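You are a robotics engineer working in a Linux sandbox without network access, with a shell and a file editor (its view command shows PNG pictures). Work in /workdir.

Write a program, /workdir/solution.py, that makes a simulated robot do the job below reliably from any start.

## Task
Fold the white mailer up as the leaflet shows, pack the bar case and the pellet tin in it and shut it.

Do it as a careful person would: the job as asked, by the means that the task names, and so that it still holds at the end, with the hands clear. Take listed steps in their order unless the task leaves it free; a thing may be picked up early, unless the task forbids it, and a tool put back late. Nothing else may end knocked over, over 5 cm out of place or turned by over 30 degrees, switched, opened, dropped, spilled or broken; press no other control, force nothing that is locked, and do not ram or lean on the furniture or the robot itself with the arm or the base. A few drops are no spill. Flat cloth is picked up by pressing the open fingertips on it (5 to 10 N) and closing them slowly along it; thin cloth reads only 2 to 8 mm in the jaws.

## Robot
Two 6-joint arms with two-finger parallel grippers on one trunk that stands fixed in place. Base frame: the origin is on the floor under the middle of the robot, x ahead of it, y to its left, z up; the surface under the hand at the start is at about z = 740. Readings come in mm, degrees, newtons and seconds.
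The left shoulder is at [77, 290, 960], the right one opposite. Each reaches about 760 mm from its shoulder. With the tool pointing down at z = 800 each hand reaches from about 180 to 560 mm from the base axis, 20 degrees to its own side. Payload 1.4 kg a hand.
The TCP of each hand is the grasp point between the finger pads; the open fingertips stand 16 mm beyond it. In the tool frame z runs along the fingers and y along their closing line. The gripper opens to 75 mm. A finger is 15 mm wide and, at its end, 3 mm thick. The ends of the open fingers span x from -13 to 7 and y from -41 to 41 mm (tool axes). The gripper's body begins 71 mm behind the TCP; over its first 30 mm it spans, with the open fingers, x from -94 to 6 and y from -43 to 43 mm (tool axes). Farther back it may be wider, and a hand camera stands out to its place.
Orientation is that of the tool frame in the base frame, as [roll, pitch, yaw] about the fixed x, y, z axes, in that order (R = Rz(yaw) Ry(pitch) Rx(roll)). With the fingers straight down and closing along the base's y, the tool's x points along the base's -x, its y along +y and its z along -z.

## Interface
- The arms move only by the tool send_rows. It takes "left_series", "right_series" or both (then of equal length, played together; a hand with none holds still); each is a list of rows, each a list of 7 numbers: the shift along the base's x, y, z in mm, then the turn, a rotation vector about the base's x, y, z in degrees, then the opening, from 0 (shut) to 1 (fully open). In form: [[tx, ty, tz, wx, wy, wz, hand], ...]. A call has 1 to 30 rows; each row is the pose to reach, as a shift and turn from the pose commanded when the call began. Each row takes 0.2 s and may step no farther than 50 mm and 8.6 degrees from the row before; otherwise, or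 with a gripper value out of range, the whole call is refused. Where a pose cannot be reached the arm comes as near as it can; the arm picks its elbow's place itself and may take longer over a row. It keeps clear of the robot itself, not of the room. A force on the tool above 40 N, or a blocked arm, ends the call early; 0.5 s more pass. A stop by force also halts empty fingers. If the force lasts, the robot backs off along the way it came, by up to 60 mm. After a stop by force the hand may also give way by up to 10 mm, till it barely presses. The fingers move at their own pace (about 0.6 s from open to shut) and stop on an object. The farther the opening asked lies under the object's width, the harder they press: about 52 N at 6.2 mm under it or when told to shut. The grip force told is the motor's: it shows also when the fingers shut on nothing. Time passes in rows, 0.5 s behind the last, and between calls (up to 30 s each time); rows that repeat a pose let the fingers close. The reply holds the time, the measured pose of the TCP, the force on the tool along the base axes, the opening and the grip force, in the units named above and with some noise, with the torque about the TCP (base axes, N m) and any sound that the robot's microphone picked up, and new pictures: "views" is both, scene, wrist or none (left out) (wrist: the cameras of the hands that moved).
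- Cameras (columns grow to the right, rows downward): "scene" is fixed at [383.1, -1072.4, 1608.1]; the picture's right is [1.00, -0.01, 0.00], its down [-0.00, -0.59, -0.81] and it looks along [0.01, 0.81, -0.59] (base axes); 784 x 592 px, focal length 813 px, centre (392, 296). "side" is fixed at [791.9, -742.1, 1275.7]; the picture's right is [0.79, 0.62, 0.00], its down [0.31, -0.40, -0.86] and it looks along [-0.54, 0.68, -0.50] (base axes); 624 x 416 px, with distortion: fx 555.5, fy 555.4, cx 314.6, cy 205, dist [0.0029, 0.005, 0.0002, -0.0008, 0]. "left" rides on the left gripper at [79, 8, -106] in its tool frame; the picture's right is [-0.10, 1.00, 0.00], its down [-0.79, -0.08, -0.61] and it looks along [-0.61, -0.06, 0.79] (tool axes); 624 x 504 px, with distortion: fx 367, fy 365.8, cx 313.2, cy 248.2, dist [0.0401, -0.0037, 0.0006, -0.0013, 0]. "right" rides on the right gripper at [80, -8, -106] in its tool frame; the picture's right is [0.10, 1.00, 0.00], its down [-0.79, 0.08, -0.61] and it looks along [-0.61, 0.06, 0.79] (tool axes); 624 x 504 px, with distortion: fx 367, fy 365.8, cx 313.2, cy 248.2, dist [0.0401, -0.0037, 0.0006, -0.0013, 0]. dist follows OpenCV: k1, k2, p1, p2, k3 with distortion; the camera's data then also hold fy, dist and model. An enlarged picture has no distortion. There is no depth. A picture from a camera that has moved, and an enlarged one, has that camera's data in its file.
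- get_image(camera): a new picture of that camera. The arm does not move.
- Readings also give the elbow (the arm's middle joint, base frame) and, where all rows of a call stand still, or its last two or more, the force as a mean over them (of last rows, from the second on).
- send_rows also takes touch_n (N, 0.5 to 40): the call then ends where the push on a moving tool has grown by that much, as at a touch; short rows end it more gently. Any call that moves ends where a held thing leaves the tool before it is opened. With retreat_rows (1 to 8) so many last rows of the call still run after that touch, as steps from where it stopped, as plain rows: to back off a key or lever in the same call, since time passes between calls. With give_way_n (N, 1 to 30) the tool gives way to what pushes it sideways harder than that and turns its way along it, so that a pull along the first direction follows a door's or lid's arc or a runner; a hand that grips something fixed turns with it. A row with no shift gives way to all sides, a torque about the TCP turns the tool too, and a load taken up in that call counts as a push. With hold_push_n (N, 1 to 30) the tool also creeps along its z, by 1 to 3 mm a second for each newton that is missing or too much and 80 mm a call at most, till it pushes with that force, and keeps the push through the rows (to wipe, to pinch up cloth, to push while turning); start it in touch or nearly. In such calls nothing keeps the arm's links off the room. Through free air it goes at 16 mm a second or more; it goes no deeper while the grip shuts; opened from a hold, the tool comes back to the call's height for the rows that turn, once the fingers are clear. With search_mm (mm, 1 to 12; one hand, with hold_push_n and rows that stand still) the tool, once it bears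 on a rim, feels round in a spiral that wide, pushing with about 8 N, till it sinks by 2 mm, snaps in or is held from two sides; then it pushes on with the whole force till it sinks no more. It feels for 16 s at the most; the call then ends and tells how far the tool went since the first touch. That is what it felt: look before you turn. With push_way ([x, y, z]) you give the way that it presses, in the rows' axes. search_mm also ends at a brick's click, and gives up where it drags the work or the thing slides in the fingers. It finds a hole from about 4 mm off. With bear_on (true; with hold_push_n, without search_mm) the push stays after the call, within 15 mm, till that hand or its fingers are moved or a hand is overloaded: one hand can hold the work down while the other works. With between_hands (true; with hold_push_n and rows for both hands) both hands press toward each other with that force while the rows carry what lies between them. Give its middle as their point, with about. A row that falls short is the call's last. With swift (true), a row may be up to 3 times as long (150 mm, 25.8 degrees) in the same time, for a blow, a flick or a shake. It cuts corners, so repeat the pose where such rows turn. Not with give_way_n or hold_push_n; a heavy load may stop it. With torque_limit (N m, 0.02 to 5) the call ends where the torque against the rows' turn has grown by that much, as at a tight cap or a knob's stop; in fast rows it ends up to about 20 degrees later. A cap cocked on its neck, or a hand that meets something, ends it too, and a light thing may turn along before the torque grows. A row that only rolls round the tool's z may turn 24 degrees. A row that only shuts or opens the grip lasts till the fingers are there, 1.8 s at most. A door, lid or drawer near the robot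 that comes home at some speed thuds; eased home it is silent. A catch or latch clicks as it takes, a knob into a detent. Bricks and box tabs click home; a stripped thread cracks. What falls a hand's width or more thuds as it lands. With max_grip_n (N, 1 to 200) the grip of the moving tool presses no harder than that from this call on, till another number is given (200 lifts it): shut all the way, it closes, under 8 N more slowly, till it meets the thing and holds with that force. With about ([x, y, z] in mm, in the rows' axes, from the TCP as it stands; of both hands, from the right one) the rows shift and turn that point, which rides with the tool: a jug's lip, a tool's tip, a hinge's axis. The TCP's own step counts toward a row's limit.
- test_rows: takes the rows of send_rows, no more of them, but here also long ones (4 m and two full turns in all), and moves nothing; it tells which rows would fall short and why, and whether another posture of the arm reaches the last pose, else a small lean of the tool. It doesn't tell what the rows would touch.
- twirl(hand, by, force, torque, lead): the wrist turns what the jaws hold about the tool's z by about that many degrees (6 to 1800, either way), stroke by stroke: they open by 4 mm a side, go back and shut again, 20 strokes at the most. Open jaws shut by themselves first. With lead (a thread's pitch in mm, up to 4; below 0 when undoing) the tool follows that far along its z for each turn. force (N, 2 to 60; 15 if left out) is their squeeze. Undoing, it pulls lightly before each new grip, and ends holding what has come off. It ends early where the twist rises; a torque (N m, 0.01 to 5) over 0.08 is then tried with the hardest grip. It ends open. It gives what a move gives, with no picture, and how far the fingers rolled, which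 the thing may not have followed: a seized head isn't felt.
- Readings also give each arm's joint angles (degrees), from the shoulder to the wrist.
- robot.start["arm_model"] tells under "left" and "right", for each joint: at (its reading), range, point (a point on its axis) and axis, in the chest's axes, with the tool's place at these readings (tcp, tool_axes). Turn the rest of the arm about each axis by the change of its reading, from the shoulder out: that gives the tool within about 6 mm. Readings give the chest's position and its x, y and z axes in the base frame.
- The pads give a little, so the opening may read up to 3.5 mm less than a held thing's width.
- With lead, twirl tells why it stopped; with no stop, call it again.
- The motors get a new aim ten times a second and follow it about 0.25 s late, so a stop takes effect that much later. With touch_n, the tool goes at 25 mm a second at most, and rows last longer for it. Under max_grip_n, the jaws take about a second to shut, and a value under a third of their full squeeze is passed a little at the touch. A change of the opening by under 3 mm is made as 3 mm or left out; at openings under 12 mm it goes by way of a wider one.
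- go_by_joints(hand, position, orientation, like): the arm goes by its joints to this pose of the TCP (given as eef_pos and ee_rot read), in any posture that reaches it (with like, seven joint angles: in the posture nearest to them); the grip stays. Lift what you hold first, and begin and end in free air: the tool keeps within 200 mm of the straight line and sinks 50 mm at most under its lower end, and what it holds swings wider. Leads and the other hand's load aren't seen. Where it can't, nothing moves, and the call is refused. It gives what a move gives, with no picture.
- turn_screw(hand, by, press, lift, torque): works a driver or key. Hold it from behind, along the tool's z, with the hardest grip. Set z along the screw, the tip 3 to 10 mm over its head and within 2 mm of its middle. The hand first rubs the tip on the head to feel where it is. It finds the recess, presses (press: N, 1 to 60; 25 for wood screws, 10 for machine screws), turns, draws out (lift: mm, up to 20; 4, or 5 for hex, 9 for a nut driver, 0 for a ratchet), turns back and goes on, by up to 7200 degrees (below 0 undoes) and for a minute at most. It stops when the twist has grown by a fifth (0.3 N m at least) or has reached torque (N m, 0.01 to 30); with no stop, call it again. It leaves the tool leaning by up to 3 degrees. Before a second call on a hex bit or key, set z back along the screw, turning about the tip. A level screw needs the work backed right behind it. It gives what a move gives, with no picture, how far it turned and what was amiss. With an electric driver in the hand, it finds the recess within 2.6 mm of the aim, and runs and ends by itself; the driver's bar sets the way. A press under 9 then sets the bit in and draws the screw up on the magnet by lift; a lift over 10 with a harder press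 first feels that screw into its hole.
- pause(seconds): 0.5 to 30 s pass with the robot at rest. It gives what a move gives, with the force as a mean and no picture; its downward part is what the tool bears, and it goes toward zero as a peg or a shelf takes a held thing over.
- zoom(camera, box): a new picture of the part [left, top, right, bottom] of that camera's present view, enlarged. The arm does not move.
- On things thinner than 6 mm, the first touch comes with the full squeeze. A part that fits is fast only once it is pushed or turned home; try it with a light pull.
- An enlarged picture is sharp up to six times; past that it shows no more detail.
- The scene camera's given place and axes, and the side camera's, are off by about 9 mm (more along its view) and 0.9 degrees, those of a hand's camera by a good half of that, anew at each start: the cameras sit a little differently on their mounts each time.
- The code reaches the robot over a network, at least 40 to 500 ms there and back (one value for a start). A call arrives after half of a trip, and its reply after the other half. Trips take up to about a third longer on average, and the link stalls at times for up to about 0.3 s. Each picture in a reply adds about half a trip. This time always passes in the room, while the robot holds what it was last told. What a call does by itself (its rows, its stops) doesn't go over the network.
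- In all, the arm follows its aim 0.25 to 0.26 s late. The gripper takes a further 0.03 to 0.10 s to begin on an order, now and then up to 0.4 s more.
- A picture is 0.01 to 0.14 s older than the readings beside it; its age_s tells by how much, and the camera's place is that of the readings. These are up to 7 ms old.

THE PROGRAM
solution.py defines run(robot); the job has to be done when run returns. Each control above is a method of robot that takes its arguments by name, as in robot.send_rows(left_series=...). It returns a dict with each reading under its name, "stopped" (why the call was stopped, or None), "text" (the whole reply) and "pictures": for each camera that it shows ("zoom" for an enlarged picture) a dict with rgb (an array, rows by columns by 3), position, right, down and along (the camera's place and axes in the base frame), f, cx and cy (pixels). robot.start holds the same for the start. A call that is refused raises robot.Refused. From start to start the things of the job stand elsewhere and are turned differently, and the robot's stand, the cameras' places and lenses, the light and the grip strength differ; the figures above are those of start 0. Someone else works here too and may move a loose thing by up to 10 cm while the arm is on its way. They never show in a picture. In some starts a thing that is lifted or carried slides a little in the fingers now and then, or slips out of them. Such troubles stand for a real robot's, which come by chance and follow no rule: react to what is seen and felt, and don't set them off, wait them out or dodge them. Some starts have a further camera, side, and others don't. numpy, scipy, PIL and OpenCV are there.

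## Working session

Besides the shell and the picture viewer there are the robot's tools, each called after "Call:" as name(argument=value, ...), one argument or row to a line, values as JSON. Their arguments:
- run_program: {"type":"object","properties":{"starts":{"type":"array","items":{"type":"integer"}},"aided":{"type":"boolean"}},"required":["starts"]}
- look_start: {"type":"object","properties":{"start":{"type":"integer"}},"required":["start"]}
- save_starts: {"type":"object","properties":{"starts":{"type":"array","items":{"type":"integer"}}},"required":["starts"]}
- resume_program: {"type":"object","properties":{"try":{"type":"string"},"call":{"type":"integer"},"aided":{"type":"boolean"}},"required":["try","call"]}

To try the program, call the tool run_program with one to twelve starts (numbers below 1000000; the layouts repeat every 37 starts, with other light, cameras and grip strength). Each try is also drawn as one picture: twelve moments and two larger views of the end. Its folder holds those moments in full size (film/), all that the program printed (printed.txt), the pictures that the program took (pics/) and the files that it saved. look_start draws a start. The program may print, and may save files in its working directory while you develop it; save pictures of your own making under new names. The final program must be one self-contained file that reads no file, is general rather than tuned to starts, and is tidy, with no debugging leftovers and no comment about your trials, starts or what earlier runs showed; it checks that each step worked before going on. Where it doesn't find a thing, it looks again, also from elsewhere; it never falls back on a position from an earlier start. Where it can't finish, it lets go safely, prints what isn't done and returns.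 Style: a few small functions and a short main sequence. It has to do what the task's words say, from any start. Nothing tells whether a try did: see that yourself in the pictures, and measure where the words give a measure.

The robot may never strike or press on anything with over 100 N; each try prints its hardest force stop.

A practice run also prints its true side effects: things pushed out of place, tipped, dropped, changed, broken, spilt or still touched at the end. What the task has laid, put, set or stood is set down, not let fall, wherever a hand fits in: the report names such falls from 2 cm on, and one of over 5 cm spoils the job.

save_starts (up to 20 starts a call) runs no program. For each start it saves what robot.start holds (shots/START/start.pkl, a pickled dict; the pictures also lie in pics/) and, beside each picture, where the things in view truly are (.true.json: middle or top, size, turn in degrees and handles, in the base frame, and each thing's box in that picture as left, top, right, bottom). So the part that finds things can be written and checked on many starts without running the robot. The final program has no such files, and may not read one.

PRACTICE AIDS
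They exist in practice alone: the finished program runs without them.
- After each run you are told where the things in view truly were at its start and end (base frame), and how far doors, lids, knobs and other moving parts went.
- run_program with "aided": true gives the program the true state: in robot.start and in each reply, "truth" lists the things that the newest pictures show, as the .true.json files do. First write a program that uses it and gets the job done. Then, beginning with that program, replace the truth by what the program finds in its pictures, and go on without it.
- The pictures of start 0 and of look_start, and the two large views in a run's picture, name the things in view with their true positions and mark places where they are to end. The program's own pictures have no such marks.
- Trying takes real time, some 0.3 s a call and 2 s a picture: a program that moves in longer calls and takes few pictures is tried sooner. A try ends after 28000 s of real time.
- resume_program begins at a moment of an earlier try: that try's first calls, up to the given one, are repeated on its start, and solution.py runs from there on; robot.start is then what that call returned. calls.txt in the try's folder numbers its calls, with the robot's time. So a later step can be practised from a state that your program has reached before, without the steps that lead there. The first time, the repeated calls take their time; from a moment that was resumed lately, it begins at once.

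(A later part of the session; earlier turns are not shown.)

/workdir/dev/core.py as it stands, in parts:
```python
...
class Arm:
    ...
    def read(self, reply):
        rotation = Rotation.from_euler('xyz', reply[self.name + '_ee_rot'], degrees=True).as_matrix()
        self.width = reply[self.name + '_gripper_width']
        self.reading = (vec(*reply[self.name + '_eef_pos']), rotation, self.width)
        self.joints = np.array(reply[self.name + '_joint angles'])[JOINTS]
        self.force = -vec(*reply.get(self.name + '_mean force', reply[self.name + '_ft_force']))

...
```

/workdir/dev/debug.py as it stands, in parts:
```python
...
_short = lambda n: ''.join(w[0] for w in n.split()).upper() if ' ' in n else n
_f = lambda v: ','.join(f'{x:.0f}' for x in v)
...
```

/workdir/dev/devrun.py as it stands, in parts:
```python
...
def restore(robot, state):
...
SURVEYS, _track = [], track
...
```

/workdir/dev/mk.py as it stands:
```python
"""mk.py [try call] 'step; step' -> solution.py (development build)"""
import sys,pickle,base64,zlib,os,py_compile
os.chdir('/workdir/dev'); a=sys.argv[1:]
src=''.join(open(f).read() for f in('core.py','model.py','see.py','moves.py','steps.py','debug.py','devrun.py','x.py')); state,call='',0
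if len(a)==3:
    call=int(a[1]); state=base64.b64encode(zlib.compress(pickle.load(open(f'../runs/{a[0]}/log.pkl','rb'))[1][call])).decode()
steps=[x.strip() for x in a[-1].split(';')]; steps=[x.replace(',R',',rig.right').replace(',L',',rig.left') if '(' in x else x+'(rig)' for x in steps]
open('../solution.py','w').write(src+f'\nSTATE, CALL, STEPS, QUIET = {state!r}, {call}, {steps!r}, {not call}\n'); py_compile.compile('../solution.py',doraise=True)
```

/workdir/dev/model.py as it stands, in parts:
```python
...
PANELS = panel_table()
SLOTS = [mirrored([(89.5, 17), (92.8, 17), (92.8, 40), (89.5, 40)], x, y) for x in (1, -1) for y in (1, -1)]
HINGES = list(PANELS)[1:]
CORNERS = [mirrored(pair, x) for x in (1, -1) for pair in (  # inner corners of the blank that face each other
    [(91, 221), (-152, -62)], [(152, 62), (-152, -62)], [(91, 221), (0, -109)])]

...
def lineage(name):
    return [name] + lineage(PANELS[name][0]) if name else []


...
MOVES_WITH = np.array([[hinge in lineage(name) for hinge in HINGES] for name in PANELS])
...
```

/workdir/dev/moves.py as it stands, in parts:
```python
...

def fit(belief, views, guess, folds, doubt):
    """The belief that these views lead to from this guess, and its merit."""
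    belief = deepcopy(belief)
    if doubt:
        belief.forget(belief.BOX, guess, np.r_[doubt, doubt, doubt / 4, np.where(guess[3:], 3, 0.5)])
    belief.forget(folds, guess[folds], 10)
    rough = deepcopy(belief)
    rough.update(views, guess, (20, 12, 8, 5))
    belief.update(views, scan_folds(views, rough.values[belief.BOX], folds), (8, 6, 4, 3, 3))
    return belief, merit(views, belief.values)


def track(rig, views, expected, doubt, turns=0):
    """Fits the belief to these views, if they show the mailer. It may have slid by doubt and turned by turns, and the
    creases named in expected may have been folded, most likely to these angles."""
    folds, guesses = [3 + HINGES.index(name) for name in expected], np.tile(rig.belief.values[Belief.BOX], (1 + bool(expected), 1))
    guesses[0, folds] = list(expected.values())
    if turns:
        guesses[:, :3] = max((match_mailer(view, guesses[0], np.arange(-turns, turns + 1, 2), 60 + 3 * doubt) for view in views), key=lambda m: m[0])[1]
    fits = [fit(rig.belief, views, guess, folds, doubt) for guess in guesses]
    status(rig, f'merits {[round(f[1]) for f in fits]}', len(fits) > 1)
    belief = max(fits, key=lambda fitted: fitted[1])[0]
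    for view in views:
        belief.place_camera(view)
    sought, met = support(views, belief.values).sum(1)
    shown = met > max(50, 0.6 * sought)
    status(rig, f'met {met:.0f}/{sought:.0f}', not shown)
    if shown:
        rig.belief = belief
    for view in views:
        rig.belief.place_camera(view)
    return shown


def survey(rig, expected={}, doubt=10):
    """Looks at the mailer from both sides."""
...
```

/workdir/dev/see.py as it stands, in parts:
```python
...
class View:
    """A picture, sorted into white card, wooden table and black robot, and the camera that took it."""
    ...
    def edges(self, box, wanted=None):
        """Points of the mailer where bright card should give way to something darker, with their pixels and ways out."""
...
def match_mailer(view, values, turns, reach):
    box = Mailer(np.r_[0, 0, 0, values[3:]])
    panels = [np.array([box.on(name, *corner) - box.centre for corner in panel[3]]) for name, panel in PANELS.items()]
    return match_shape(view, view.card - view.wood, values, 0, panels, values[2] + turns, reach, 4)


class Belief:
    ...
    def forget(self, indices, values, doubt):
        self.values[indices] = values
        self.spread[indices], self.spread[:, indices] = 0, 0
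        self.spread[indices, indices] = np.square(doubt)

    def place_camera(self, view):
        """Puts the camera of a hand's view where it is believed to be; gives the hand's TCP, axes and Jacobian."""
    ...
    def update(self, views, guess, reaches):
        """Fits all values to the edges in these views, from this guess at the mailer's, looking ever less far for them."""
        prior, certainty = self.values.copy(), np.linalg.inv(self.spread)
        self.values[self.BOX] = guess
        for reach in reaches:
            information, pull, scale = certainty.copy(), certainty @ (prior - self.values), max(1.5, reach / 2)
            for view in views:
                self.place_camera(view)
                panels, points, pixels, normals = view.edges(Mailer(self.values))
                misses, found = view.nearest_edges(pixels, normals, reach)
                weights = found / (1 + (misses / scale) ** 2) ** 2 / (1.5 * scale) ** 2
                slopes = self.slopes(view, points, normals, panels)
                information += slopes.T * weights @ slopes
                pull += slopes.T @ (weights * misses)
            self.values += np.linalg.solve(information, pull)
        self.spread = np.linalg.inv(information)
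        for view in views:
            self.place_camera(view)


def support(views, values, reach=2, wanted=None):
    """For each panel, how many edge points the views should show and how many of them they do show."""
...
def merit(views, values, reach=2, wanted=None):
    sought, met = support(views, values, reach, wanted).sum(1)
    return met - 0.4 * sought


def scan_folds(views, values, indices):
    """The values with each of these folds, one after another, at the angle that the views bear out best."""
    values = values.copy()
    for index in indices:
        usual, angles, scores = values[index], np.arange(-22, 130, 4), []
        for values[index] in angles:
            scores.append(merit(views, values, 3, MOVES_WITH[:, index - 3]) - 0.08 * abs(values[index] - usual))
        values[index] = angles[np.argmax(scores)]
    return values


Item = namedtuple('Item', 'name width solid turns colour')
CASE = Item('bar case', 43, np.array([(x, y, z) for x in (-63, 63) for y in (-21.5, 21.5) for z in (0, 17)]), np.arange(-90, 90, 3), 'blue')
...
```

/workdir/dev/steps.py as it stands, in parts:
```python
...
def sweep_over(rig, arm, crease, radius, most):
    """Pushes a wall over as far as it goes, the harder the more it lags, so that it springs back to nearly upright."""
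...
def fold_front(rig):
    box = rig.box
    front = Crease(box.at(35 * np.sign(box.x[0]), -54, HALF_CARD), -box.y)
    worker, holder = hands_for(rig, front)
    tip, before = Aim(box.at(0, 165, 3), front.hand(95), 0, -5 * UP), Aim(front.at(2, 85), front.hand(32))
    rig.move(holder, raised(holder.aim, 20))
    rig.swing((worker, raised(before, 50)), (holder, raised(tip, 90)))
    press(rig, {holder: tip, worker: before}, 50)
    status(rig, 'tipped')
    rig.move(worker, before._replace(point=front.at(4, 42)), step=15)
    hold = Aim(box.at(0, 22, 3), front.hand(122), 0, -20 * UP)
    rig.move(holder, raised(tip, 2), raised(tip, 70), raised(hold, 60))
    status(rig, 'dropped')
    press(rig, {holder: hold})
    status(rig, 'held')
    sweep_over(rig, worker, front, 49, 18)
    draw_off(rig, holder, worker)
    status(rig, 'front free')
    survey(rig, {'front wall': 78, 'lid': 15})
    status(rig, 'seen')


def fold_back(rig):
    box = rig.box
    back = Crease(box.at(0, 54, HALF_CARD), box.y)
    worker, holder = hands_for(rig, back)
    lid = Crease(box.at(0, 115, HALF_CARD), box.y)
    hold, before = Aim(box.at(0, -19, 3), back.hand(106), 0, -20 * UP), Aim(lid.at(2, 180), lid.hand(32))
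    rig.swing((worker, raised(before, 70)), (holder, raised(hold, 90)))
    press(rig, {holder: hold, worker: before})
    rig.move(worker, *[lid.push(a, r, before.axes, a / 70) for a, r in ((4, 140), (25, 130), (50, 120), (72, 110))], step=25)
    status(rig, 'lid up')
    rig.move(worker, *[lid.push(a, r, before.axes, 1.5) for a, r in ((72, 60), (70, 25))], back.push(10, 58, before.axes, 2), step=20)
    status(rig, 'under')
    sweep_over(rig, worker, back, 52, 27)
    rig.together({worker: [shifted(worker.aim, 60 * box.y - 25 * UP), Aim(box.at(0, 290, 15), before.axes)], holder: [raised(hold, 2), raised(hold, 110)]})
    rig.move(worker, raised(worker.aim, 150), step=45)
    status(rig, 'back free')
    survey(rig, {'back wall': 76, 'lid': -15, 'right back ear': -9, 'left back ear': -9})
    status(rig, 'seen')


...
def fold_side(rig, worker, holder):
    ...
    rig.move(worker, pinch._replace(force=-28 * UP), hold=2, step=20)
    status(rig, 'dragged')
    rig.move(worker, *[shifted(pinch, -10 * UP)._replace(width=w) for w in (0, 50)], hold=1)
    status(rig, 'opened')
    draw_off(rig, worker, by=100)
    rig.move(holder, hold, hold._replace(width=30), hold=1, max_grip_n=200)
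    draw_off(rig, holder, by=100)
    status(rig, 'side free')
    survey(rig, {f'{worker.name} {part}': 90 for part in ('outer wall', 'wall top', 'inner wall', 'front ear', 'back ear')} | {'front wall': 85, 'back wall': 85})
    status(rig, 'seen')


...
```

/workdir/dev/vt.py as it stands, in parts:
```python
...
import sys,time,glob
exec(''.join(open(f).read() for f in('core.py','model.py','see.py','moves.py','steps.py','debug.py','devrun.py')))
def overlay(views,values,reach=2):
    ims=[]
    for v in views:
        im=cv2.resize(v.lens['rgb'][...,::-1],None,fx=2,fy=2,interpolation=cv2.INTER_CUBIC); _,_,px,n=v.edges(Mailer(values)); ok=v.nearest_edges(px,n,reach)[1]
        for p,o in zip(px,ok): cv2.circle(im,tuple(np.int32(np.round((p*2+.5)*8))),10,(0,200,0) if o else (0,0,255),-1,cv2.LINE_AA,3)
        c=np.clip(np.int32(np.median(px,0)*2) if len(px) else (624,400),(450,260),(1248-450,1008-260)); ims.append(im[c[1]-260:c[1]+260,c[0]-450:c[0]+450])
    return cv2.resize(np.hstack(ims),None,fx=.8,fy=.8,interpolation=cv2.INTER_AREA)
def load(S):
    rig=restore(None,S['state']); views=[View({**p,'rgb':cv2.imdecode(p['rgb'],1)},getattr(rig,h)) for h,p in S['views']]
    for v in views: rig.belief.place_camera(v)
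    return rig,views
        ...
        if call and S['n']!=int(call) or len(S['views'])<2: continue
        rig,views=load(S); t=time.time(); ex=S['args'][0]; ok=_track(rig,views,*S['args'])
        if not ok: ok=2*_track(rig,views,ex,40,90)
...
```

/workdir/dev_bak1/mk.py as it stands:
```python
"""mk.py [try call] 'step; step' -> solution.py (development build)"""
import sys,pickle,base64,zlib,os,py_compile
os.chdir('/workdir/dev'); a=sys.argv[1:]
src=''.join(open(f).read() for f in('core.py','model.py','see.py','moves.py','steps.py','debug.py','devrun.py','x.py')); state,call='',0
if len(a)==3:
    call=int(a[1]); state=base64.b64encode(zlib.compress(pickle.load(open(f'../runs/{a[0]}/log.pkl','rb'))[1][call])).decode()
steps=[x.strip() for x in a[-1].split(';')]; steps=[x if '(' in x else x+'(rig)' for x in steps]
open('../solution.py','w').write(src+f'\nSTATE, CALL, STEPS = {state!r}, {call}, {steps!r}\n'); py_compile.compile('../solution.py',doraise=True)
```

```bash
cd /workdir/runs; cat 028_start25/status.txt | sed -n '/line_up/,$p' | cut -c1-230; for s in 8 3 32; do cat 028_start$s/status.txt | cut -c1-150; done
```

```text
== 54 line_up(rig)
pushed: | L -0,269,1 e -0,-6,0 F 1,-8,-3 | R -3,19,1 e -3,-1,-2 F -0,2,-22
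carried: TF8 lid47 | L 0,213,123 e 0,-1,-4 F -1,-6,-6
gap: TF1 lid16 | L -1,227,142 e -1,1,-1 F 0,1,-0 | R 1,23,65 e 1,3,2 F -2,-1,1
== 60 crack_lid(rig)
tipped: at387,-38,-3 tilt13 lid14 | L -2,167,3 e -2,2,0 F 1,-0,-7 | R 37,-140,6 e 2,-1,2 F -0,-0,0
dropped: at388,-37,-2 tilt5 | L 0,25,62 e 0,3,-1 F 0,-0,-0 | R 34,-95,5 e -1,1,1 F -0,1,0
held: at388,-36,-2 tilt0 FW12 | L -3,25,1 e -3,3,-2 F 1,-1,-22 | R 34,-97,2 e -1,-1,-2 F 0,0,1
swept 142 5.5: RFE-3 LFE-3 FW136 | R 37,-11,35 e 2,2,7 F 2,4,-6
held: RFE-73 LFE-73 FW159 | R 35,-6,27 e 0,6,0 F -1,6,-15
front free: RFE-42 LFE-42 FW96 | L -4,82,94 e -1,-0,1 F -2,1,1 | R 37,-139,135 e -1,2,2 F 1,-0,0
merits [316, 315]: | R 9,-109,254 e 1,-0,-1 F -0,0,0
seen: box 383,-34,358 FW96 lid14 | | R 5,-114,254 e 1,-0,-1 F -0,0,0
== 79 fold_front(rig)
lid up: FW84 BW13 lid52 | L 1,155,108 e 1,4,3 F -1,-4,-1 | R -0,-18,1 e -0,1,-2 F 0,-0,-21
under: at388,-37,-2 BW5 | L 2,118,14 e 2,6,6 F -0,-4,-1
swept 141 10.8: LBE-6 RBE-6 FW83 BW138 TF-1 lid-39 | L 1,5,41 e 1,-3,15 F 2,-7,-10
held: LBE-78 RBE-78 FW82 BW161 lid-73 | L -1,-2,31 e -1,-11,3 F -0,-9,-22
back free: at388,-38,-2 LBE-45 RBE-45 BW92 lid-40 | R -0,-18,112 e -0,1,-1 F 0,-0,0
merits [156, 202]: box 383,-34,358 FW96 lid14 | | R 4,-99,255 e -1,2,0 F 0,0,-0
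seen: box 382,-35,358 FW83 BW126 lid72 |
== 98 fold_back(rig)
gripped: at388,-34,-2 FW89 BW89 | L -3,-56,26 e -3,1,-4 F 0,-0,-0 w2
carried: box 360,0,270 FW83 BW126 lid72 | at362,1,-91 tilt2 ROW1 FW88 | L -1,-58,27 e -1,-0,-2 F -0,1,-0 w2
met 328/774: tilt0 ROW0
seen: box 210,-141,270 FW83 BW126 lid72 LWT-3 | | R 8,136,255 e -0,1,0 F -0,-0,-0
== 107 face_box(rig)
ear: | L -40,2,69 e -5,2,66 F 0,-0,-0 | R 117,8,70 e 54,44,53 F -1,-1,0
ear: | R 121,112,64 e 59,80,53 F -0,1,-0
ears free: | L -39,28,232 e 56,29,109 F -1,1,0
merits [-3, 1]:
met 119/295:
merits [23, 106]:
seen: box 204,-324,270 FW83 BW126 lid72 | | R 80,91,190 e 113,-5,-65 F -0,-1,-1
== 119 fold_ears(rig,rig.right,rig.left)
met 49/285: box 472,-152,240 | at457,-141,-122
met 45/336: | L -82,-108,256 e 2,-0,1 F -0,2,2
met 70/315: | L -66,-90,132 e -5,5,2 F 0,-1,-1 | R 157,32,130 e 0,1,-0 F 0,0,-1
met 37/303: | L -64,-95,131 e -3,1,1 F 0,-1,-1 | R 155,33,129 e -1,2,-1 F 0,0,-1
met 24/297: | L -66,-92,133 e -5,3,3 F 0,1,0 | R 155,32,132 e -1,2,2 F -1,0,0
met 19/230: | L -62,-95,130 e -0,1,0 F 0,1,0 | R 157,33,131 e 0,3,1 F -1,0,0
met 104/259: | L -51,-90,68 e -0,-1,-2 F -1,-0,0 | R 147,25,71 e 1,0,1 F 0,-1,0
met 73/281: | L -52,-90,70 e -1,-1,-0 F -1,-0,0 | R 148,21,71 e 1,-4,1 F 0,-1,0
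met 56/619: | L -85,-100,250 e 5,0,-5 F 0,-3,-1
met 68/634:
met 16/370: box 460,-56,0 | at483,-65,2 | R -40,-101,255 e 0,-0,0 F 1,-0,-1
met 129/312: | R -58,-105,258 e -18,-4,3 F 1,-0,-1
met 16/319: | L -42,176,130 e -2,-0,-0 F 0,-1,-1 | R -39,-77,131 e 1,-1,1 F 0,-1,0
met 55/318: | L -41,175,132 e -1,-1,2 F 0,-1,-1 | R -43,-78,135 e -3,-2,5 F 0,-1,0
met 11/235: | L -41,175,129 e -1,-1,-1 F 1,-1,-0 | R -40,-76,130 e -0,0,0 F 1,1,-1
met 363/705: box 477,-68,0 | | R -48,-104,256 e 0,3,1 F -0,-0,-0
met 372/704: | R -47,-107,256 e 1,0,1 F -0,-0,-0
met 8/291: box 376,-52,52 | at377,-52,52
met 13/321: box 370,-43,56 | | L 90,146,130 e 2,1,0 F -0,0,-0 | R -122,4,128 e -1,1,-2 F -0,-1,-1
met 18/206: box 385,-49,52 | | L 83,152,128 e 3,-0,-2 F 1,-0,0 | R -117,-5,131 e 0,0,1 F 1,-1,1
met 63/314: box 385,-50,51 | | L 69,151,64 e -1,6,-6 F 0,1,0 | R -107,0,71 e 0,-1,1 F 0,0,0
met 293/618: box 382,-50,51 | | R -117,-53,254 e -0,-0,-1 F 0,-0,0
met 293/617:
```

```bash
cd /workdir/runs; cat 024_start25/printed.txt | cut -c1-200 | head -40
```

```text
tipped: box 386,-38,359 | at393,-37,-1 tilt13 lid14 | L -2,165,3 e -2,0,0 F -1,-0,-9 | R 36,-139,7 e 1,-0,3 F 1,0,-0
dropped: at393,-36,0 tilt4 | L -2,24,61 e -2,2,-2 F 1,-0,-0 | R 35,-96,5 e -0,0,0 F -0,0,0
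held: tilt0 FW12 | L -3,25,1 e -3,3,-2 F 1,-1,-22 | R 35,-97,2 e 0,-1,-3 F -0,0,2
swept 142 5.5: at393,-35,0 FW137 RFE-3 LFE-3 | R 38,-11,35 e 3,1,8 F 2,4,-6
held: FW151 RFE-44 LFE-44 | R 38,-4,25 e 3,9,-4 F -1,5,-11
front free: FW90 RFE-23 LFE-23 | L -2,82,94 e -1,-0,1 F -1,1,1 | R 34,-138,132 e -2,3,-0 F 2,-1,-0
merits [311, 311]: | R 4,-108,254 e 1,-0,-1 F -1,0,-0
seen: box 388,-34,360 FW91 lid14 | | R 0,-113,254 e 1,-0,-1 F -1,0,-0
== 79 fold_front(rig)
lid up: BW12 FW83 lid53 | L 0,156,108 e 0,4,2 F -1,-3,-1 | R -1,-18,1 e -1,1,-2 F 0,0,-21
under: at393,-36,0 BW5 lid51 | L 2,117,13 e 2,6,4 F 0,-2,-0
swept 141 10.8: at393,-37,0 BW139 RBE-7 LBE-7 lid-40 | L 1,5,41 e 1,-3,15 F 2,-6,-11
held: BW145 RBE-24 LBE-24 lid-50 | L -0,0,35 e -0,-10,5 F -0,-5,-13
held: FW81 RBE-28 LBE-28 lid-52
back free: BW84 RBE-13 LBE-13 lid-20 | R -0,-17,112 e -0,2,-1 F -1,0,-0
merits [310, 232]: | R -1,-100,254 e -1,2,-1 F 1,0,-0
seen: box 388,-36,360 FW82 BW83 lid-20 RBE-13 RLW3 LBE-13 | | R -1,-98,254 e -1,2,-1 F 1,0,-0
== 99 fold_back(rig)
gripped: at393,-36,0 BW81 FW89 | L -4,-58,26 e -4,0,-3 F 0,-0,-0 w2
carried: box 360,0,270 FW82 BW83 lid-20 RBE-13 RLW3 LBE-13 | at362,0,-91 tilt2 | L -0,-59,28 e -0,-1,-2 F 0,0,-1 w2
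seen: box 357,2,270 FW87 BW81 lid-21 RBE-14 LBE-14 | at362,0,-90 tilt0
== 108 face_box(rig)
ear: FW79 RFE169 | L -34,-4,5 e 1,-4,2 F 4,3,-22 | R 62,-50,22 e -1,-12,-2 F 0,-1,-0
ear: BW70 RBE166 RFE87 | R 62,48,23 e -1,10,-0 F -1,2,0
righted: BW92 RBE86 lid-6 RLW6 | R 99,67,107 e -1,-3,-1 F -1,-2,1
ears free: BW85 lid-14 RLW2 | L -96,-3,123 e -1,-3,-0 F -1,-1,1
merits [342, 274]:
seen: box 357,2,270 FW78 BW85 lid-15 RFE87 RBE86 LBE-14 |
== 123 fold_ears(rig,rig.right,rig.left)
lifted: at356,0,-91 tilt16 BW80 FW74 | L -41,-59,61 e -1,-4,-2 F 0,2,1 w2 | R 250,-13,9 e 2,2,2 F -0,1,-2
under: at356,9,-90 tilt0 FW91 ROW3 RWT2 RIW2 | L -49,-64,28 e -9,-9,-4 F 2,-0,-14 w2 | R 208,-12,3 e 5,3,-2 F -2,0,0
up: ROW78 RFE89 RWT7 RIW6 | R 100,-14,109 e -4,1,3 F -0,-1,1
over: ROW90 RBE90 RWT53 RIW43 | R 48,-8,66 e -6,-3,1 F 0,0,-3
down: RWT68 RIW92 | R 68,-7,33 e 3,-2,-1 F 1,-1,-3 w66
closing: RWT65 RIW103 | R 84,-6,23 e -10,-1,-1 F 2,-0,-2 w26
pinched: RIW115 | R 86,-5,23 e -9,-0,-1 F 2,-0,-1 w9
opened: at356,8,-90 RWT57 RIW100 | R 87,-5,23 e -8,0,-2 F 1,-0,-1 w50
side free: ROW50 RBE86 RFE87 RWT35 RIW63 | L -98,-56,153 e 2,-1,1 F -1,-2,0 w30 | R 155,-5,144 e 0,0,-0 F 1,-1,-0 w50
merits [317, 241]:
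seen: box 351,10,270 FW90 BW81 lid-16 RFE88 RBE87 ROW50 RWT40 RIW60 LBE-14 |
```

```bash
cd /workdir/dev; export OMP_NUM_THREADS=1; cat > v3.py <<'E'
"""v3.py try ... : replays find_blank from the recorded pictures"""
import sys,time,glob
exec(open('vt.py').read().split("if __name__")[0])
status=lambda r,t,s=True:None
ims=[]
for name in sys.argv[1:]:
  for f in sorted(glob.glob(f'../runs/{name}*/log.pkl')):
    L=pickle.load(open(f,'rb')); belief=None; print(f[8:-8],end=': ')
    for k,S in enumerate(L[2][:9]):
        rig=restore(None,S['state'])
        if belief: rig.belief=belief
        views=[View({**p,'rgb':cv2.imdecode(p['rgb'],1)},getattr(rig,h)) for h,p in S['views']]
        for v in views: (rig.belief.begin if belief else rig.belief.place_camera)(v)
        ok=_track(rig,views,*S['args']); belief=rig.belief
        so,me=support(views,rig.belief.values).sum(1); print(f'{"" if ok else "!"}{me:.0f}/{so:.0f}',end=' ')
        if k==0: ims.append(overlay(views,rig.belief.values))
    print(_f(belief.values[:3]))
cv2.imwrite('/tmp/m.png',np.vstack([np.hstack((ims+[ims[0]*0])[i:i+2]) for i in range(0,min(len(ims),4),2)]))
E
python3 v3.py 028_start8 028_start3
```

```text
028_start8: !9/293 !40/334 !10/340 !32/294 !4/296 !18/241 !12/325 !31/276 !42/634 472,-152,240
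028_start3: !7/347 !33/328 !28/298 !43/331 !75/217 211/265 244/289 261/275 !250/703 477,-68,0
028_start32: !11/288 258/305 !7/322 281/337 !8/214 178/212 !19/298 278/303 !294/635 382,-50,51
```

View /tmp/m.png

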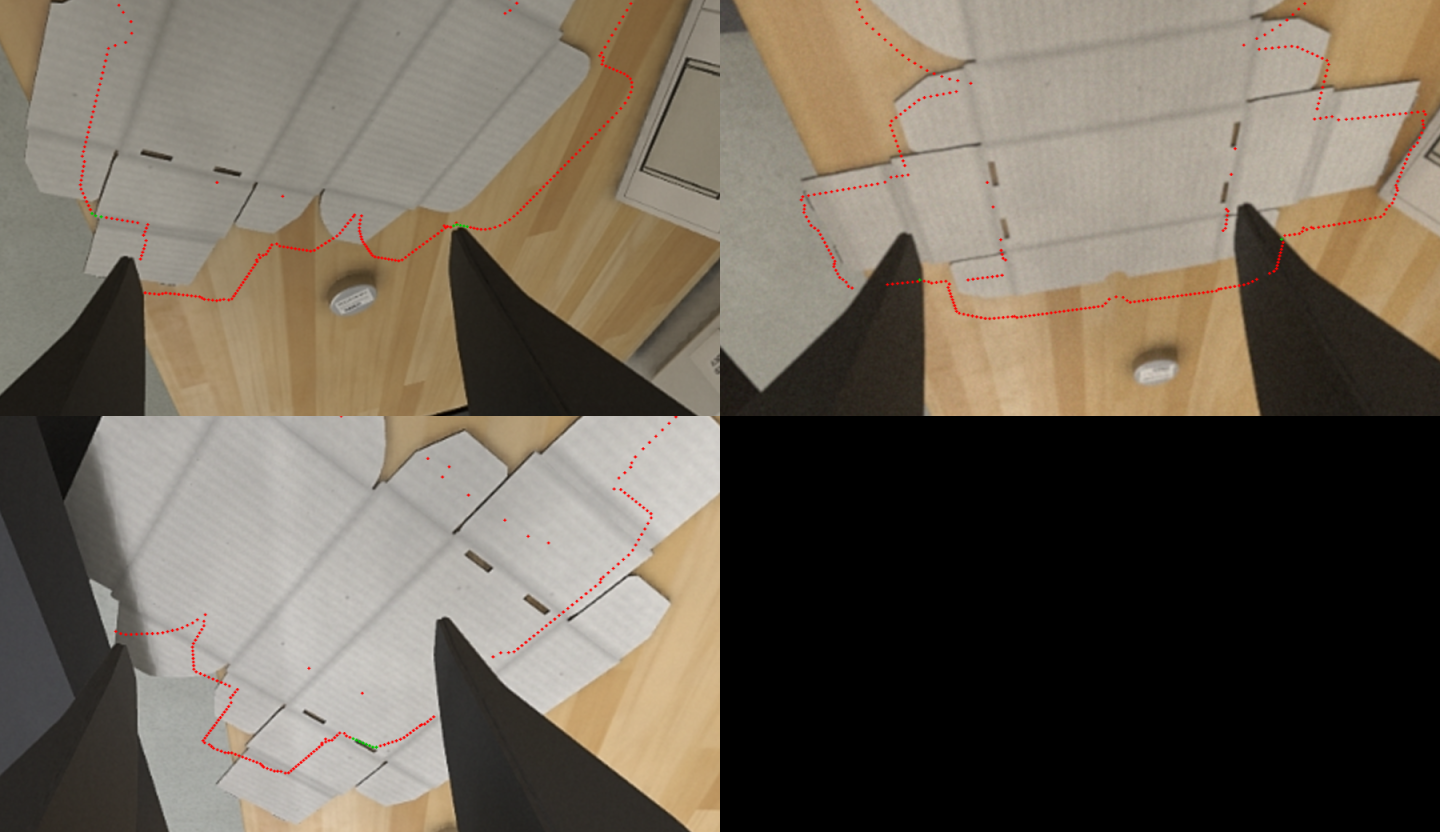

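```bash
cd /workdir/dev; export OMP_NUM_THREADS=1; python3 - <<'E'
s=open('see.py').read()
s=s.replace('''        """Fits all values to the edges in these views, from this guess at the mailer's, looking ever less far for them."""
        prior, certainty = self.values.copy(), np.linalg.inv(self.spread)
        self.values[self.BOX] = guess
''','''        """Fits all values to the edges in these views, from this guess at them, looking ever less far for the edges."""
        prior, certainty, self.values = self.values, np.linalg.inv(self.spread), guess.copy()
''')
a=s.index('def scan_folds'); b=s.index("Item = namedtuple")
s=s[:a]+'''def scan_folds(views, values, indices, reach=3):
    """The values with each of these folds, one after another, at the angle that the views bear out best."""
    values = values.copy()
    for index in indices:
        usual, angles, scores = values[index], np.arange(*FOLD_RANGE[HINGES[index - 3].split()[-1]], reach + 1), []
        for values[index] in angles:
            scores.append(merit(views, values, reach, MOVES_WITH[:, index - 3]) - 0.08 * abs(values[index] - usual))
        values[index] = angles[np.argmax(scores)]
    return values


'''+s[b:]
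open('see.py','w').write(s)
s=open('model.py').read()
s=s.replace("HINGES = list(PANELS)[1:]\n","HINGES = list(PANELS)[1:]\nFOLD_RANGE = {'wall': (-2, 108), 'top': (-2, 100), 'lid': (-56, 96), 'flap': (-10, 112), 'ear': (-56, 112), 'wing': (-14, 124)}\n")
open('model.py','w').write(s)
s=open('moves.py').read()
a=s.index('def fit('); b=s.index("    status(rig, f'merits")
s=s[:a]+'''def fit(belief, views, guess, folds, doubt):
    """The belief that these views lead to from this guess, and its merit."""
    belief = deepcopy(belief)
    if doubt:
        belief.forget(belief.BOX, guess[belief.BOX], np.r_[doubt, doubt, doubt / 4, np.where(guess[belief.BOX][3:], 3, 0.5)])
    belief.forget(folds, guess[folds], 10)
    rough = deepcopy(belief)
    rough.update(views, guess, (20, 12, 8, 5))
    belief.update(views, scan_folds(views, rough.values, folds), (8, 6, 4, 3, 3))
    return belief, merit(views, belief.values)


def track(rig, views, expected, doubt, turns=0):
    """Fits the belief to these views, if they show the mailer. It may have slid by doubt and turned by turns, and the
    creases named in expected may have been folded, most likely to these angles."""
    folds, guesses = [3 + HINGES.index(name) for name in expected], np.tile(rig.belief.values, (1 + bool(expected), 1))
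    guesses[0, folds] = list(expected.values())
    if turns:
        guesses[:, :3] = max((match_mailer(view, guesses[0], np.arange(-turns, turns + 1, 2), 60 + 3 * doubt) for view in views), key=lambda m: m[0])[1]
    if expected:
        guesses = [*guesses, scan_folds(views, guesses[0], sorted(folds, reverse=True), 6)]
    fits = [fit(rig.belief, views, guess, folds, doubt) for guess in guesses]
'''+s[b:]
open('moves.py','w').write(s)
s=open('vt.py').read()
s=s.replace("ex=S['args'][0]; ok=_track(rig,views,*S['args'])","ex=S['args'][0]; ex|={'right front ear':-25,'left front ear':-25} if set(ex)=={'front wall','lid'} else {}; ok=_track(rig,views,*S['args'])")
open('vt.py','w').write(s)
E
python3 v3.py 028_start; (python3 vt.py 028_start25:79 028_start25:98 028_start0 028_start14 > /tmp/a.txt &  python3 vt.py 024 025 026 027 >/tmp/b.txt; wait); cat /tmp/a.txt /tmp/b.txt | cut -c1-200
```

```text
028_start0: 250/293 277/309 280/313 276/297 182/211 146/169 286/299 276/284 512/600 315,-25,316
028_start14: 322/338 310/341 331/353 311/330 206/229 203/238 276/286 286/337 634/678 436,84,309
028_start25: 376/395 357/370 319/331 342/350 189/204 215/224 269/286 262/280 710/739 402,-7,277
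028_start3: 304/340 322/329 295/332 277/309 185/228 201/265 277/299 262/276 634/694 485,-77,-1
028_start32: 288/339 258/305 270/322 279/335 158/177 176/210 269/283 277/301 562/677 368,-39,54
028_start8: 280/285 296/312 293/305 294/311 283/284 228/240 285/294 288/298 579/597 469,-141,239
   merits [381, 381, 383] 028_start25 79 1 692/773 383,-34,358 RFE-42/-42 LFE-41/-42 FW96/96 lid14/14 1.7s
   merits [131, 163, 231] 028_start25 98 1 589/895 383,-36,358 RFE-1/-42 LBE-54/-45 RBE-44/-45 LFE-1/-42 FW93/82 BW92/92 lid-41/-40 1.9s
028_start0 15 1 509/599 314,-26,316 0.2s
028_start0 50 1 578/611 341,-38,358 0.2s
   merits [400, 400, 400] 028_start0 76 1 706/764 342,-34,359 RFE-40/-40 FW96/95 lid14/14 LFE-41/-40 1.7s
   merits [121, 149, 247] 028_start0 94 1 583/839 341,-36,359 RFE-1/-40 LBE-47/-44 FW96/81 BW92/92 lid-40/-40 RBE-44/-44 LFE-2/-40 1.9s
028_start14 15 1 634/678 436,84,309 0.2s
028_start14 49 1 639/708 407,-36,358 0.2s
   merits [448, 447, 449] 028_start14 74 1 807/895 408,-33,359 RFE-43/-43 FW96/96 lid14/14 LFE-43/-43 1.8s
   merits [134, 137, 280] 028_start14 93 1 668/970 409,-35,359 RFE-1/-42 LBE-44/-45 FW96/81 BW91/92 lid-40/-40 RBE-46/-45 LFE-2/-42 TF2/-1 2.0s
   merits [372, 370, 371] 024_start25 79 1 675/758 388,-34,360 FW91/90 lid14/14 RFE-23/-23 LFE-23/-23 1.7s
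   merits [268, 229, 265] 024_start25 99 1 584/791 388,-36,360 BW82/84 RBE-12/-13 LBE-13/-13 lid-12/-20 RFE-0/-23 LFE0/-23 1.9s
024_start25 108 1 581/685 357,2,270 RFE0/-23 LFE1/-23 0.2s
   merits [342, 270, 342] 024_start25 123 1 626/709 357,2,270 RBE86/86 RFE88/87 LFE0/-23 1.0s
   merits [316, 241, 303] 024_start25 141 1 568/629 351,10,270 BW81/81 FW90/90 ROW50/50 RBE87/86 RFE89/87 LFE1/-22 RWT40/35 RIW62/63 2.3s
   merits [336, 295, 340] 025_start25 149 1 603/658 353,6,270 RIW63/101 FW91/91 LFE1/-22 RWT66/78 ROW87/90 BW86/85 RFE86/90 RBE84/90 2.3s
   merits [322, 230, 323] 026_start25 149 1 590/667 353,8,270 RIW102/64 FW90/90 LFE1/-22 RWT11/52 ROW50/51 BW85/85 RFE92/87 RBE85/86 2.3s
   met 93/680 026_start25 162 2 465/602 334,42,281 RIW82/64 LFE0/-22 RWT61/49 ROW54/-0 RFE90/67 RBE90/68 0.7s
   merits [332, 284, 329] 027_start25 151 1 599/668 352,7,270 RIW92/99 FW91/91 LFE0/-22 RWT94/80 ROW87/90 BW88/88 RFE85/90 RBE84/90 2.2s
027_start25 159 1 595/652 352,4,270 RIW91/87 LFE1/-22 RFE85/90 RBE84/90 0.2s
```

```bash
cd /workdir/dev; export OMP_NUM_THREADS=1; python3 - <<'E'
s=open('moves.py').read()
a=s.index('def fit('); b=s.index("    for view in views:\n        belief.place_camera(view)\n    sought")
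s=s[:a]+'''def fit(belief, views, guesses, creases, doubt):
    """The best belief that these views lead to from any of these guesses, with these creases free, and its merit."""
    folds, fits = [3 + HINGES.index(name) for name in HINGES if name in creases], []
    for guess in [*guesses, scan_folds(views, guesses[0], folds[::-1], 6)] if folds else guesses:
        fine = deepcopy(belief)
        if doubt:
            fine.forget(fine.BOX, guess[fine.BOX], np.r_[doubt, doubt, doubt / 4, np.where(abs(guess[fine.BOX][3:]) > 4, 3, 0.5)])
        fine.forget(folds, guess[folds], 10)
        rough = deepcopy(fine)
        rough.update(views, guess, (20, 12, 8, 5))
        fine.update(views, scan_folds(views, rough.values, folds), (8, 6, 4, 3, 3))
        fits.append((fine, merit(views, fine.values)))
    belief, score = max(fits, key=lambda fitted: fitted[1])
    for view in views:
        belief.place_camera(view)
    return belief, score


def track(rig, views, expected, doubt, turns=0):
    """Fits the belief to these views, if they show the mailer. It may have slid by doubt and turned by turns, and the
    creases named in expected may have been folded, most likely to these angles."""
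    guesses = np.tile(rig.belief.values, (1 + bool(expected), 1))
    guesses[0, [3 + HINGES.index(name) for name in expected]] = list(expected.values())
    if turns:
        guesses[:, :3] = max((match_mailer(view, guesses[0], np.arange(-turns, turns + 1, 2), 60 + 3 * doubt) for view in views), key=lambda m: m[0])[1]
    belief, score = fit(rig.belief, views, guesses, expected, doubt)
    astray = [hinge for name, sought, met in zip(PANELS, *support(views, belief.values)) if sought - 1.6 * met > 6 for hinge in lineage(name)[:2]]
    if astray and abs(belief.values[belief.BOX][3:]).max() > 10:
        other, better = fit(rig.belief, views, [np.r_[belief.values[belief.BOX], guesses[0, len(belief.BOX):]]], [*expected, *astray], doubt)
        status(rig, f'astray {sorted({_short(n) for n in astray})} {score:.0f} {better:.0f}')
        belief = other if better > score + 8 else belief
'''+s[b:]
open('moves.py','w').write(s)
s=open('steps.py').read()
s=s.replace("sweep_over(rig, worker, front, 49, 18)","sweep_over(rig, worker, front, 49, 14)").replace("sweep_over(rig, worker, back, 52, 27)","sweep_over(rig, worker, back, 52, 19)")
s=s.replace("survey(rig, {'front wall': 78, 'lid': 15})","survey(rig, {'front wall': 90, 'lid': 15, 'right front ear': -28, 'left front ear': -28})")
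s=s.replace("survey(rig, {'back wall': 76, 'lid': -15, 'right back ear': -9, 'left back ear': -9})","survey(rig, {'front wall': 82, 'back wall': 86, 'lid': -26, 'right back ear': -25, 'left back ear': -25})")
open('steps.py','w').write(s)
E
(python3 vt.py 028_start25:79 028_start25:98 028_start0 028_start14 > /tmp/a.txt &  python3 vt.py 024 025 026 027 >/tmp/b.txt; wait); cat /tmp/a.txt /tmp/b.txt | cut -c1-200
```

```text
   astray ['LIW', 'LWT'] 382 385 028_start25 79 1 691/772 383,-34,358 RFE-42/-42 LFE-39/-42 FW96/96 lid14/14 3.1s
   astray ['BW', 'FW', 'LBE', 'LFE', 'LIW', 'LWT', 'RFE', 'base'] 244 399 028_start25 98 1 779/951 383,-36,358 LIW-3/0 LBE-45/-45 RBE-44/-45 LFE-51/-42 BW92/92 lid-41/-40 4.1s
028_start0 15 1 509/599 314,-26,316 0.2s
028_start0 50 1 577/613 341,-38,358 0.2s
   astray ['LIW', 'LWT'] 400 405 028_start0 76 1 706/765 342,-34,359 RFE-40/-40 FW96/95 lid14/14 LFE-42/-40 3.2s
   astray ['BW', 'FW', 'LBE', 'LFE', 'LIW', 'LWT', 'RFE', 'base'] 256 383 028_start0 94 1 723/849 341,-36,359 LBE-48/-44 BW94/92 lid-36/-40 RBE-44/-44 4.0s
028_start14 15 1 634/678 436,84,309 0.2s
028_start14 49 1 638/708 407,-36,358 0.2s
   astray ['LIW', 'LWT'] 448 449 028_start14 74 1 806/895 408,-33,359 RFE-43/-43 FW96/96 lid14/14 LFE-43/-43 3.4s
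   astray ['FW', 'LFE', 'LIW', 'LLW', 'LWT', 'RFE', 'RLW', 'base', 'lid'] 254 429 028_start14 93 1 825/990 408,-34,359 LBE-45/-45 LLW-10/0 BW92/92 lid-36/-40 RBE-45/-45 RLW21/0 4.5s
   astray ['LIW', 'LWT'] 374 374 024_start25 79 1 678/760 388,-34,360 FW91/90 lid15/14 RFE-23/-23 LFE-23/-23 3.2s
   astray ['BW', 'FW', 'LBE', 'LFE', 'LIW', 'LWT', 'RFE'] 312 360 024_start25 99 1 700/850 388,-36,360 BW83/84 RBE-13/-13 LBE-13/-13 lid-20/-20 4.2s
   astray ['FW', 'LFE', 'RFE'] 308 385 024_start25 108 1 675/725 357,2,270 1.1s
   astray ['BW', 'FW', 'LFE', 'base'] 341 386 024_start25 123 1 675/723 358,1,270 RBE86/86 RFE88/87 2.5s
   astray ['BW', 'FW', 'LFE', 'base'] 314 344 024_start25 141 1 604/651 351,10,271 BW82/81 FW90/90 ROW50/50 RBE86/86 RFE88/87 RWT34/35 RIW65/63 4.3s
   astray ['BW', 'FW', 'LFE', 'base'] 344 375 025_start25 149 1 665/724 353,7,270 RIW3/101 FW91/91 RWT82/78 ROW86/90 BW86/85 RFE84/90 RBE82/90 4.0s
   astray ['BW', 'FW', 'LFE', 'RFE', 'base'] 328 339 026_start25 149 1 603/661 353,8,270 RIW46/64 FW90/90 RWT66/52 ROW50/51 BW85/85 RFE63/87 RBE64/86 4.1s
   astray ['BW', 'FW', 'LBE', 'LFE', 'LIW', 'LLW', 'LOW', 'LWT', 'RFE', 'RIW', 'RLW', 'ROW', 'RWT', 'TF', 'base', 'lid'] -178 -84    met 159/607    astray ['BW', 'FW', 'LFE', 'RBE', 'RFE', 'RIW', 'ROW
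   astray ['FW', 'LFE'] 333 366 027_start25 151 1 649/707 352,7,270 RIW3/99 FW91/91 RWT82/80 ROW86/90 BW88/88 RFE84/90 RBE83/90 3.9s
   astray ['FW', 'LFE'] 334 364 027_start25 159 1 639/687 352,4,270 RIW91/87 RFE84/90 RBE84/90 0.8s
```

```bash
cd /workdir/dev; export OMP_NUM_THREADS=1; python3 - <<'E'
s=open('model.py').read()
a=s.index('FOLD_RANGE ='); b=s.index('\n',a)
s=s[:a]+"""FOLD_RANGES = {'front wall': (0, 108), 'back wall': (0, 108), 'outer wall': (0, 96), 'lid': (-56, 96), 'flap': (-8, 112),
               'ear': (-56, 112), 'wing': (-8, 124)}"""+s[b:]
open('model.py','w').write(s)
s=open('see.py').read()
a=s.index('    for index in indices:\n        usual'); b=s.index("Item = namedtuple")
s=s[:a]+'''    for index, limits in ((i, limits) for i in indices for kind, limits in FOLD_RANGES.items() if HINGES[i - 3].endswith(kind)):
        usual, angles, scores = values[index], np.arange(*limits, reach + 1), []
        for values[index] in angles:
            scores.append(merit(views, values, reach, MOVES_WITH[:, index - 3]) - 0.12 * abs(values[index] - usual))
        values[index] = angles[np.argmax(scores)]
    return values


'''+s[b:]
open('see.py','w').write(s)
s=open('moves.py').read()
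s=s.replace('''    guesses = np.tile(rig.belief.values, (1 + bool(expected), 1))
    guesses[0, [3 + HINGES.index(name) for name in expected]] = list(expected.values())
''','''    likely = rig.belief.values.copy()
    likely[[3 + HINGES.index(name) for name in expected]] = list(expected.values())
    guesses = np.array([likely + share * (rig.belief.values - likely) for share in ((0, 0.45, 1) if expected else (0,))])
''')
s=s.replace("if sought - 1.6 * met > 6 for hinge in lineage(name)[:2]]","if sought - 1.6 * met > 6\n              for hinge in lineage(name)[:2] if hinge.endswith(tuple(FOLD_RANGES))]")
open('moves.py','w').write(s)
E
(python3 vt.py 028_start25:79 028_start25:98 028_start0 028_start14 > /tmp/a.txt &  python3 vt.py 024 025 026 027 >/tmp/b.txt; wait); cat /tmp/a.txt /tmp/b.txt | sed 's/astray \[[^]]*\]//g' | cut -c1-200
```

```text
028_start25 79 1 691/772 383,-34,358 RFE-42/-42 LFE-41/-42 FW96/96 lid14/14 1.9s
    246 392 028_start25 98 1 772/949 382,-36,358 LBE-45/-45 RBE-44/-45 LFE-46/-42 BW92/92 lid-41/-40 4.1s
028_start0 15 1 509/599 314,-26,316 0.2s
028_start0 50 1 577/613 341,-38,358 0.2s
028_start0 76 1 706/765 342,-34,359 RFE-40/-40 FW96/95 lid14/14 LFE-42/-40 2.2s
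    256 422 028_start0 94 1 774/881 342,-36,359 LBE-46/-44 BW92/92 lid-40/-40 RBE-44/-44 4.2s
028_start14 15 1 634/678 436,84,309 0.2s
028_start14 49 1 638/708 407,-36,358 0.2s
028_start14 74 1 806/895 408,-33,359 RFE-43/-43 FW96/96 lid14/14 LFE-43/-43 2.2s
    280 462 028_start14 93 1 875/1033 408,-34,359 LBE-44/-45 BW92/92 lid-40/-40 RBE-46/-45 4.3s
024_start25 79 1 676/760 388,-34,360 FW91/90 lid15/14 RFE-23/-23 LFE-23/-23 1.9s
    312 360 024_start25 99 1 700/851 388,-36,360 BW83/84 RBE-13/-13 LBE-13/-13 lid-20/-20 4.0s
    308 385 024_start25 108 1 675/725 357,2,270 1.1s
    341 386 024_start25 123 1 675/723 358,1,270 RBE86/86 RFE88/87 2.6s
    293 319 024_start25 141 1 582/657 351,10,270 BW82/81 FW90/90 ROW47/50 RBE87/86 RFE71/87 RWT42/35 RIW60/63 3.9s
    352 351 025_start25 149 1 624/681 353,6,270 RIW87/101 FW91/91 LFE0/-22 RWT78/78 ROW86/90 BW86/85 RFE85/90 RBE82/90 4.0s
    330 338 026_start25 149 1 589/647 353,7,270 RIW84/64 FW90/90 LFE0/-22 RWT63/52 ROW50/51 BW85/85 RFE4/87 RBE90/86 4.0s
    -178 -60    met 156/540     223 341 026_start25 162 2 601/651 334,42,281 RIW81/64 RWT60/49 ROW-5/-0 4.7s
    340 342 027_start25 151 1 603/657 352,7,270 RIW87/99 FW91/91 LFE0/-22 RWT78/80 ROW86/90 BW88/88 RFE85/90 RBE84/90 4.0s
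    334 364 027_start25 159 1 638/686 352,4,270 RIW91/87 RFE84/90 RBE84/90 0.9s
```

```bash
cd /workdir/dev; python3 - <<'E'
s=open('steps.py').read()
s=s.replace("('outer wall', 'wall top', 'inner wall', 'front ear', 'back ear')} | {'front wall': 85, 'back wall': 85})","('outer wall', 'wall top', 'inner wall')} | {'front wall': 88, 'back wall': 88})")
open('steps.py','w').write(s)
E
python3 mk.py "find_blank; park(rig,L,CASE); park(rig,R,TIN); line_up; $(cat seq.txt)"
```

```text
(no output)
```

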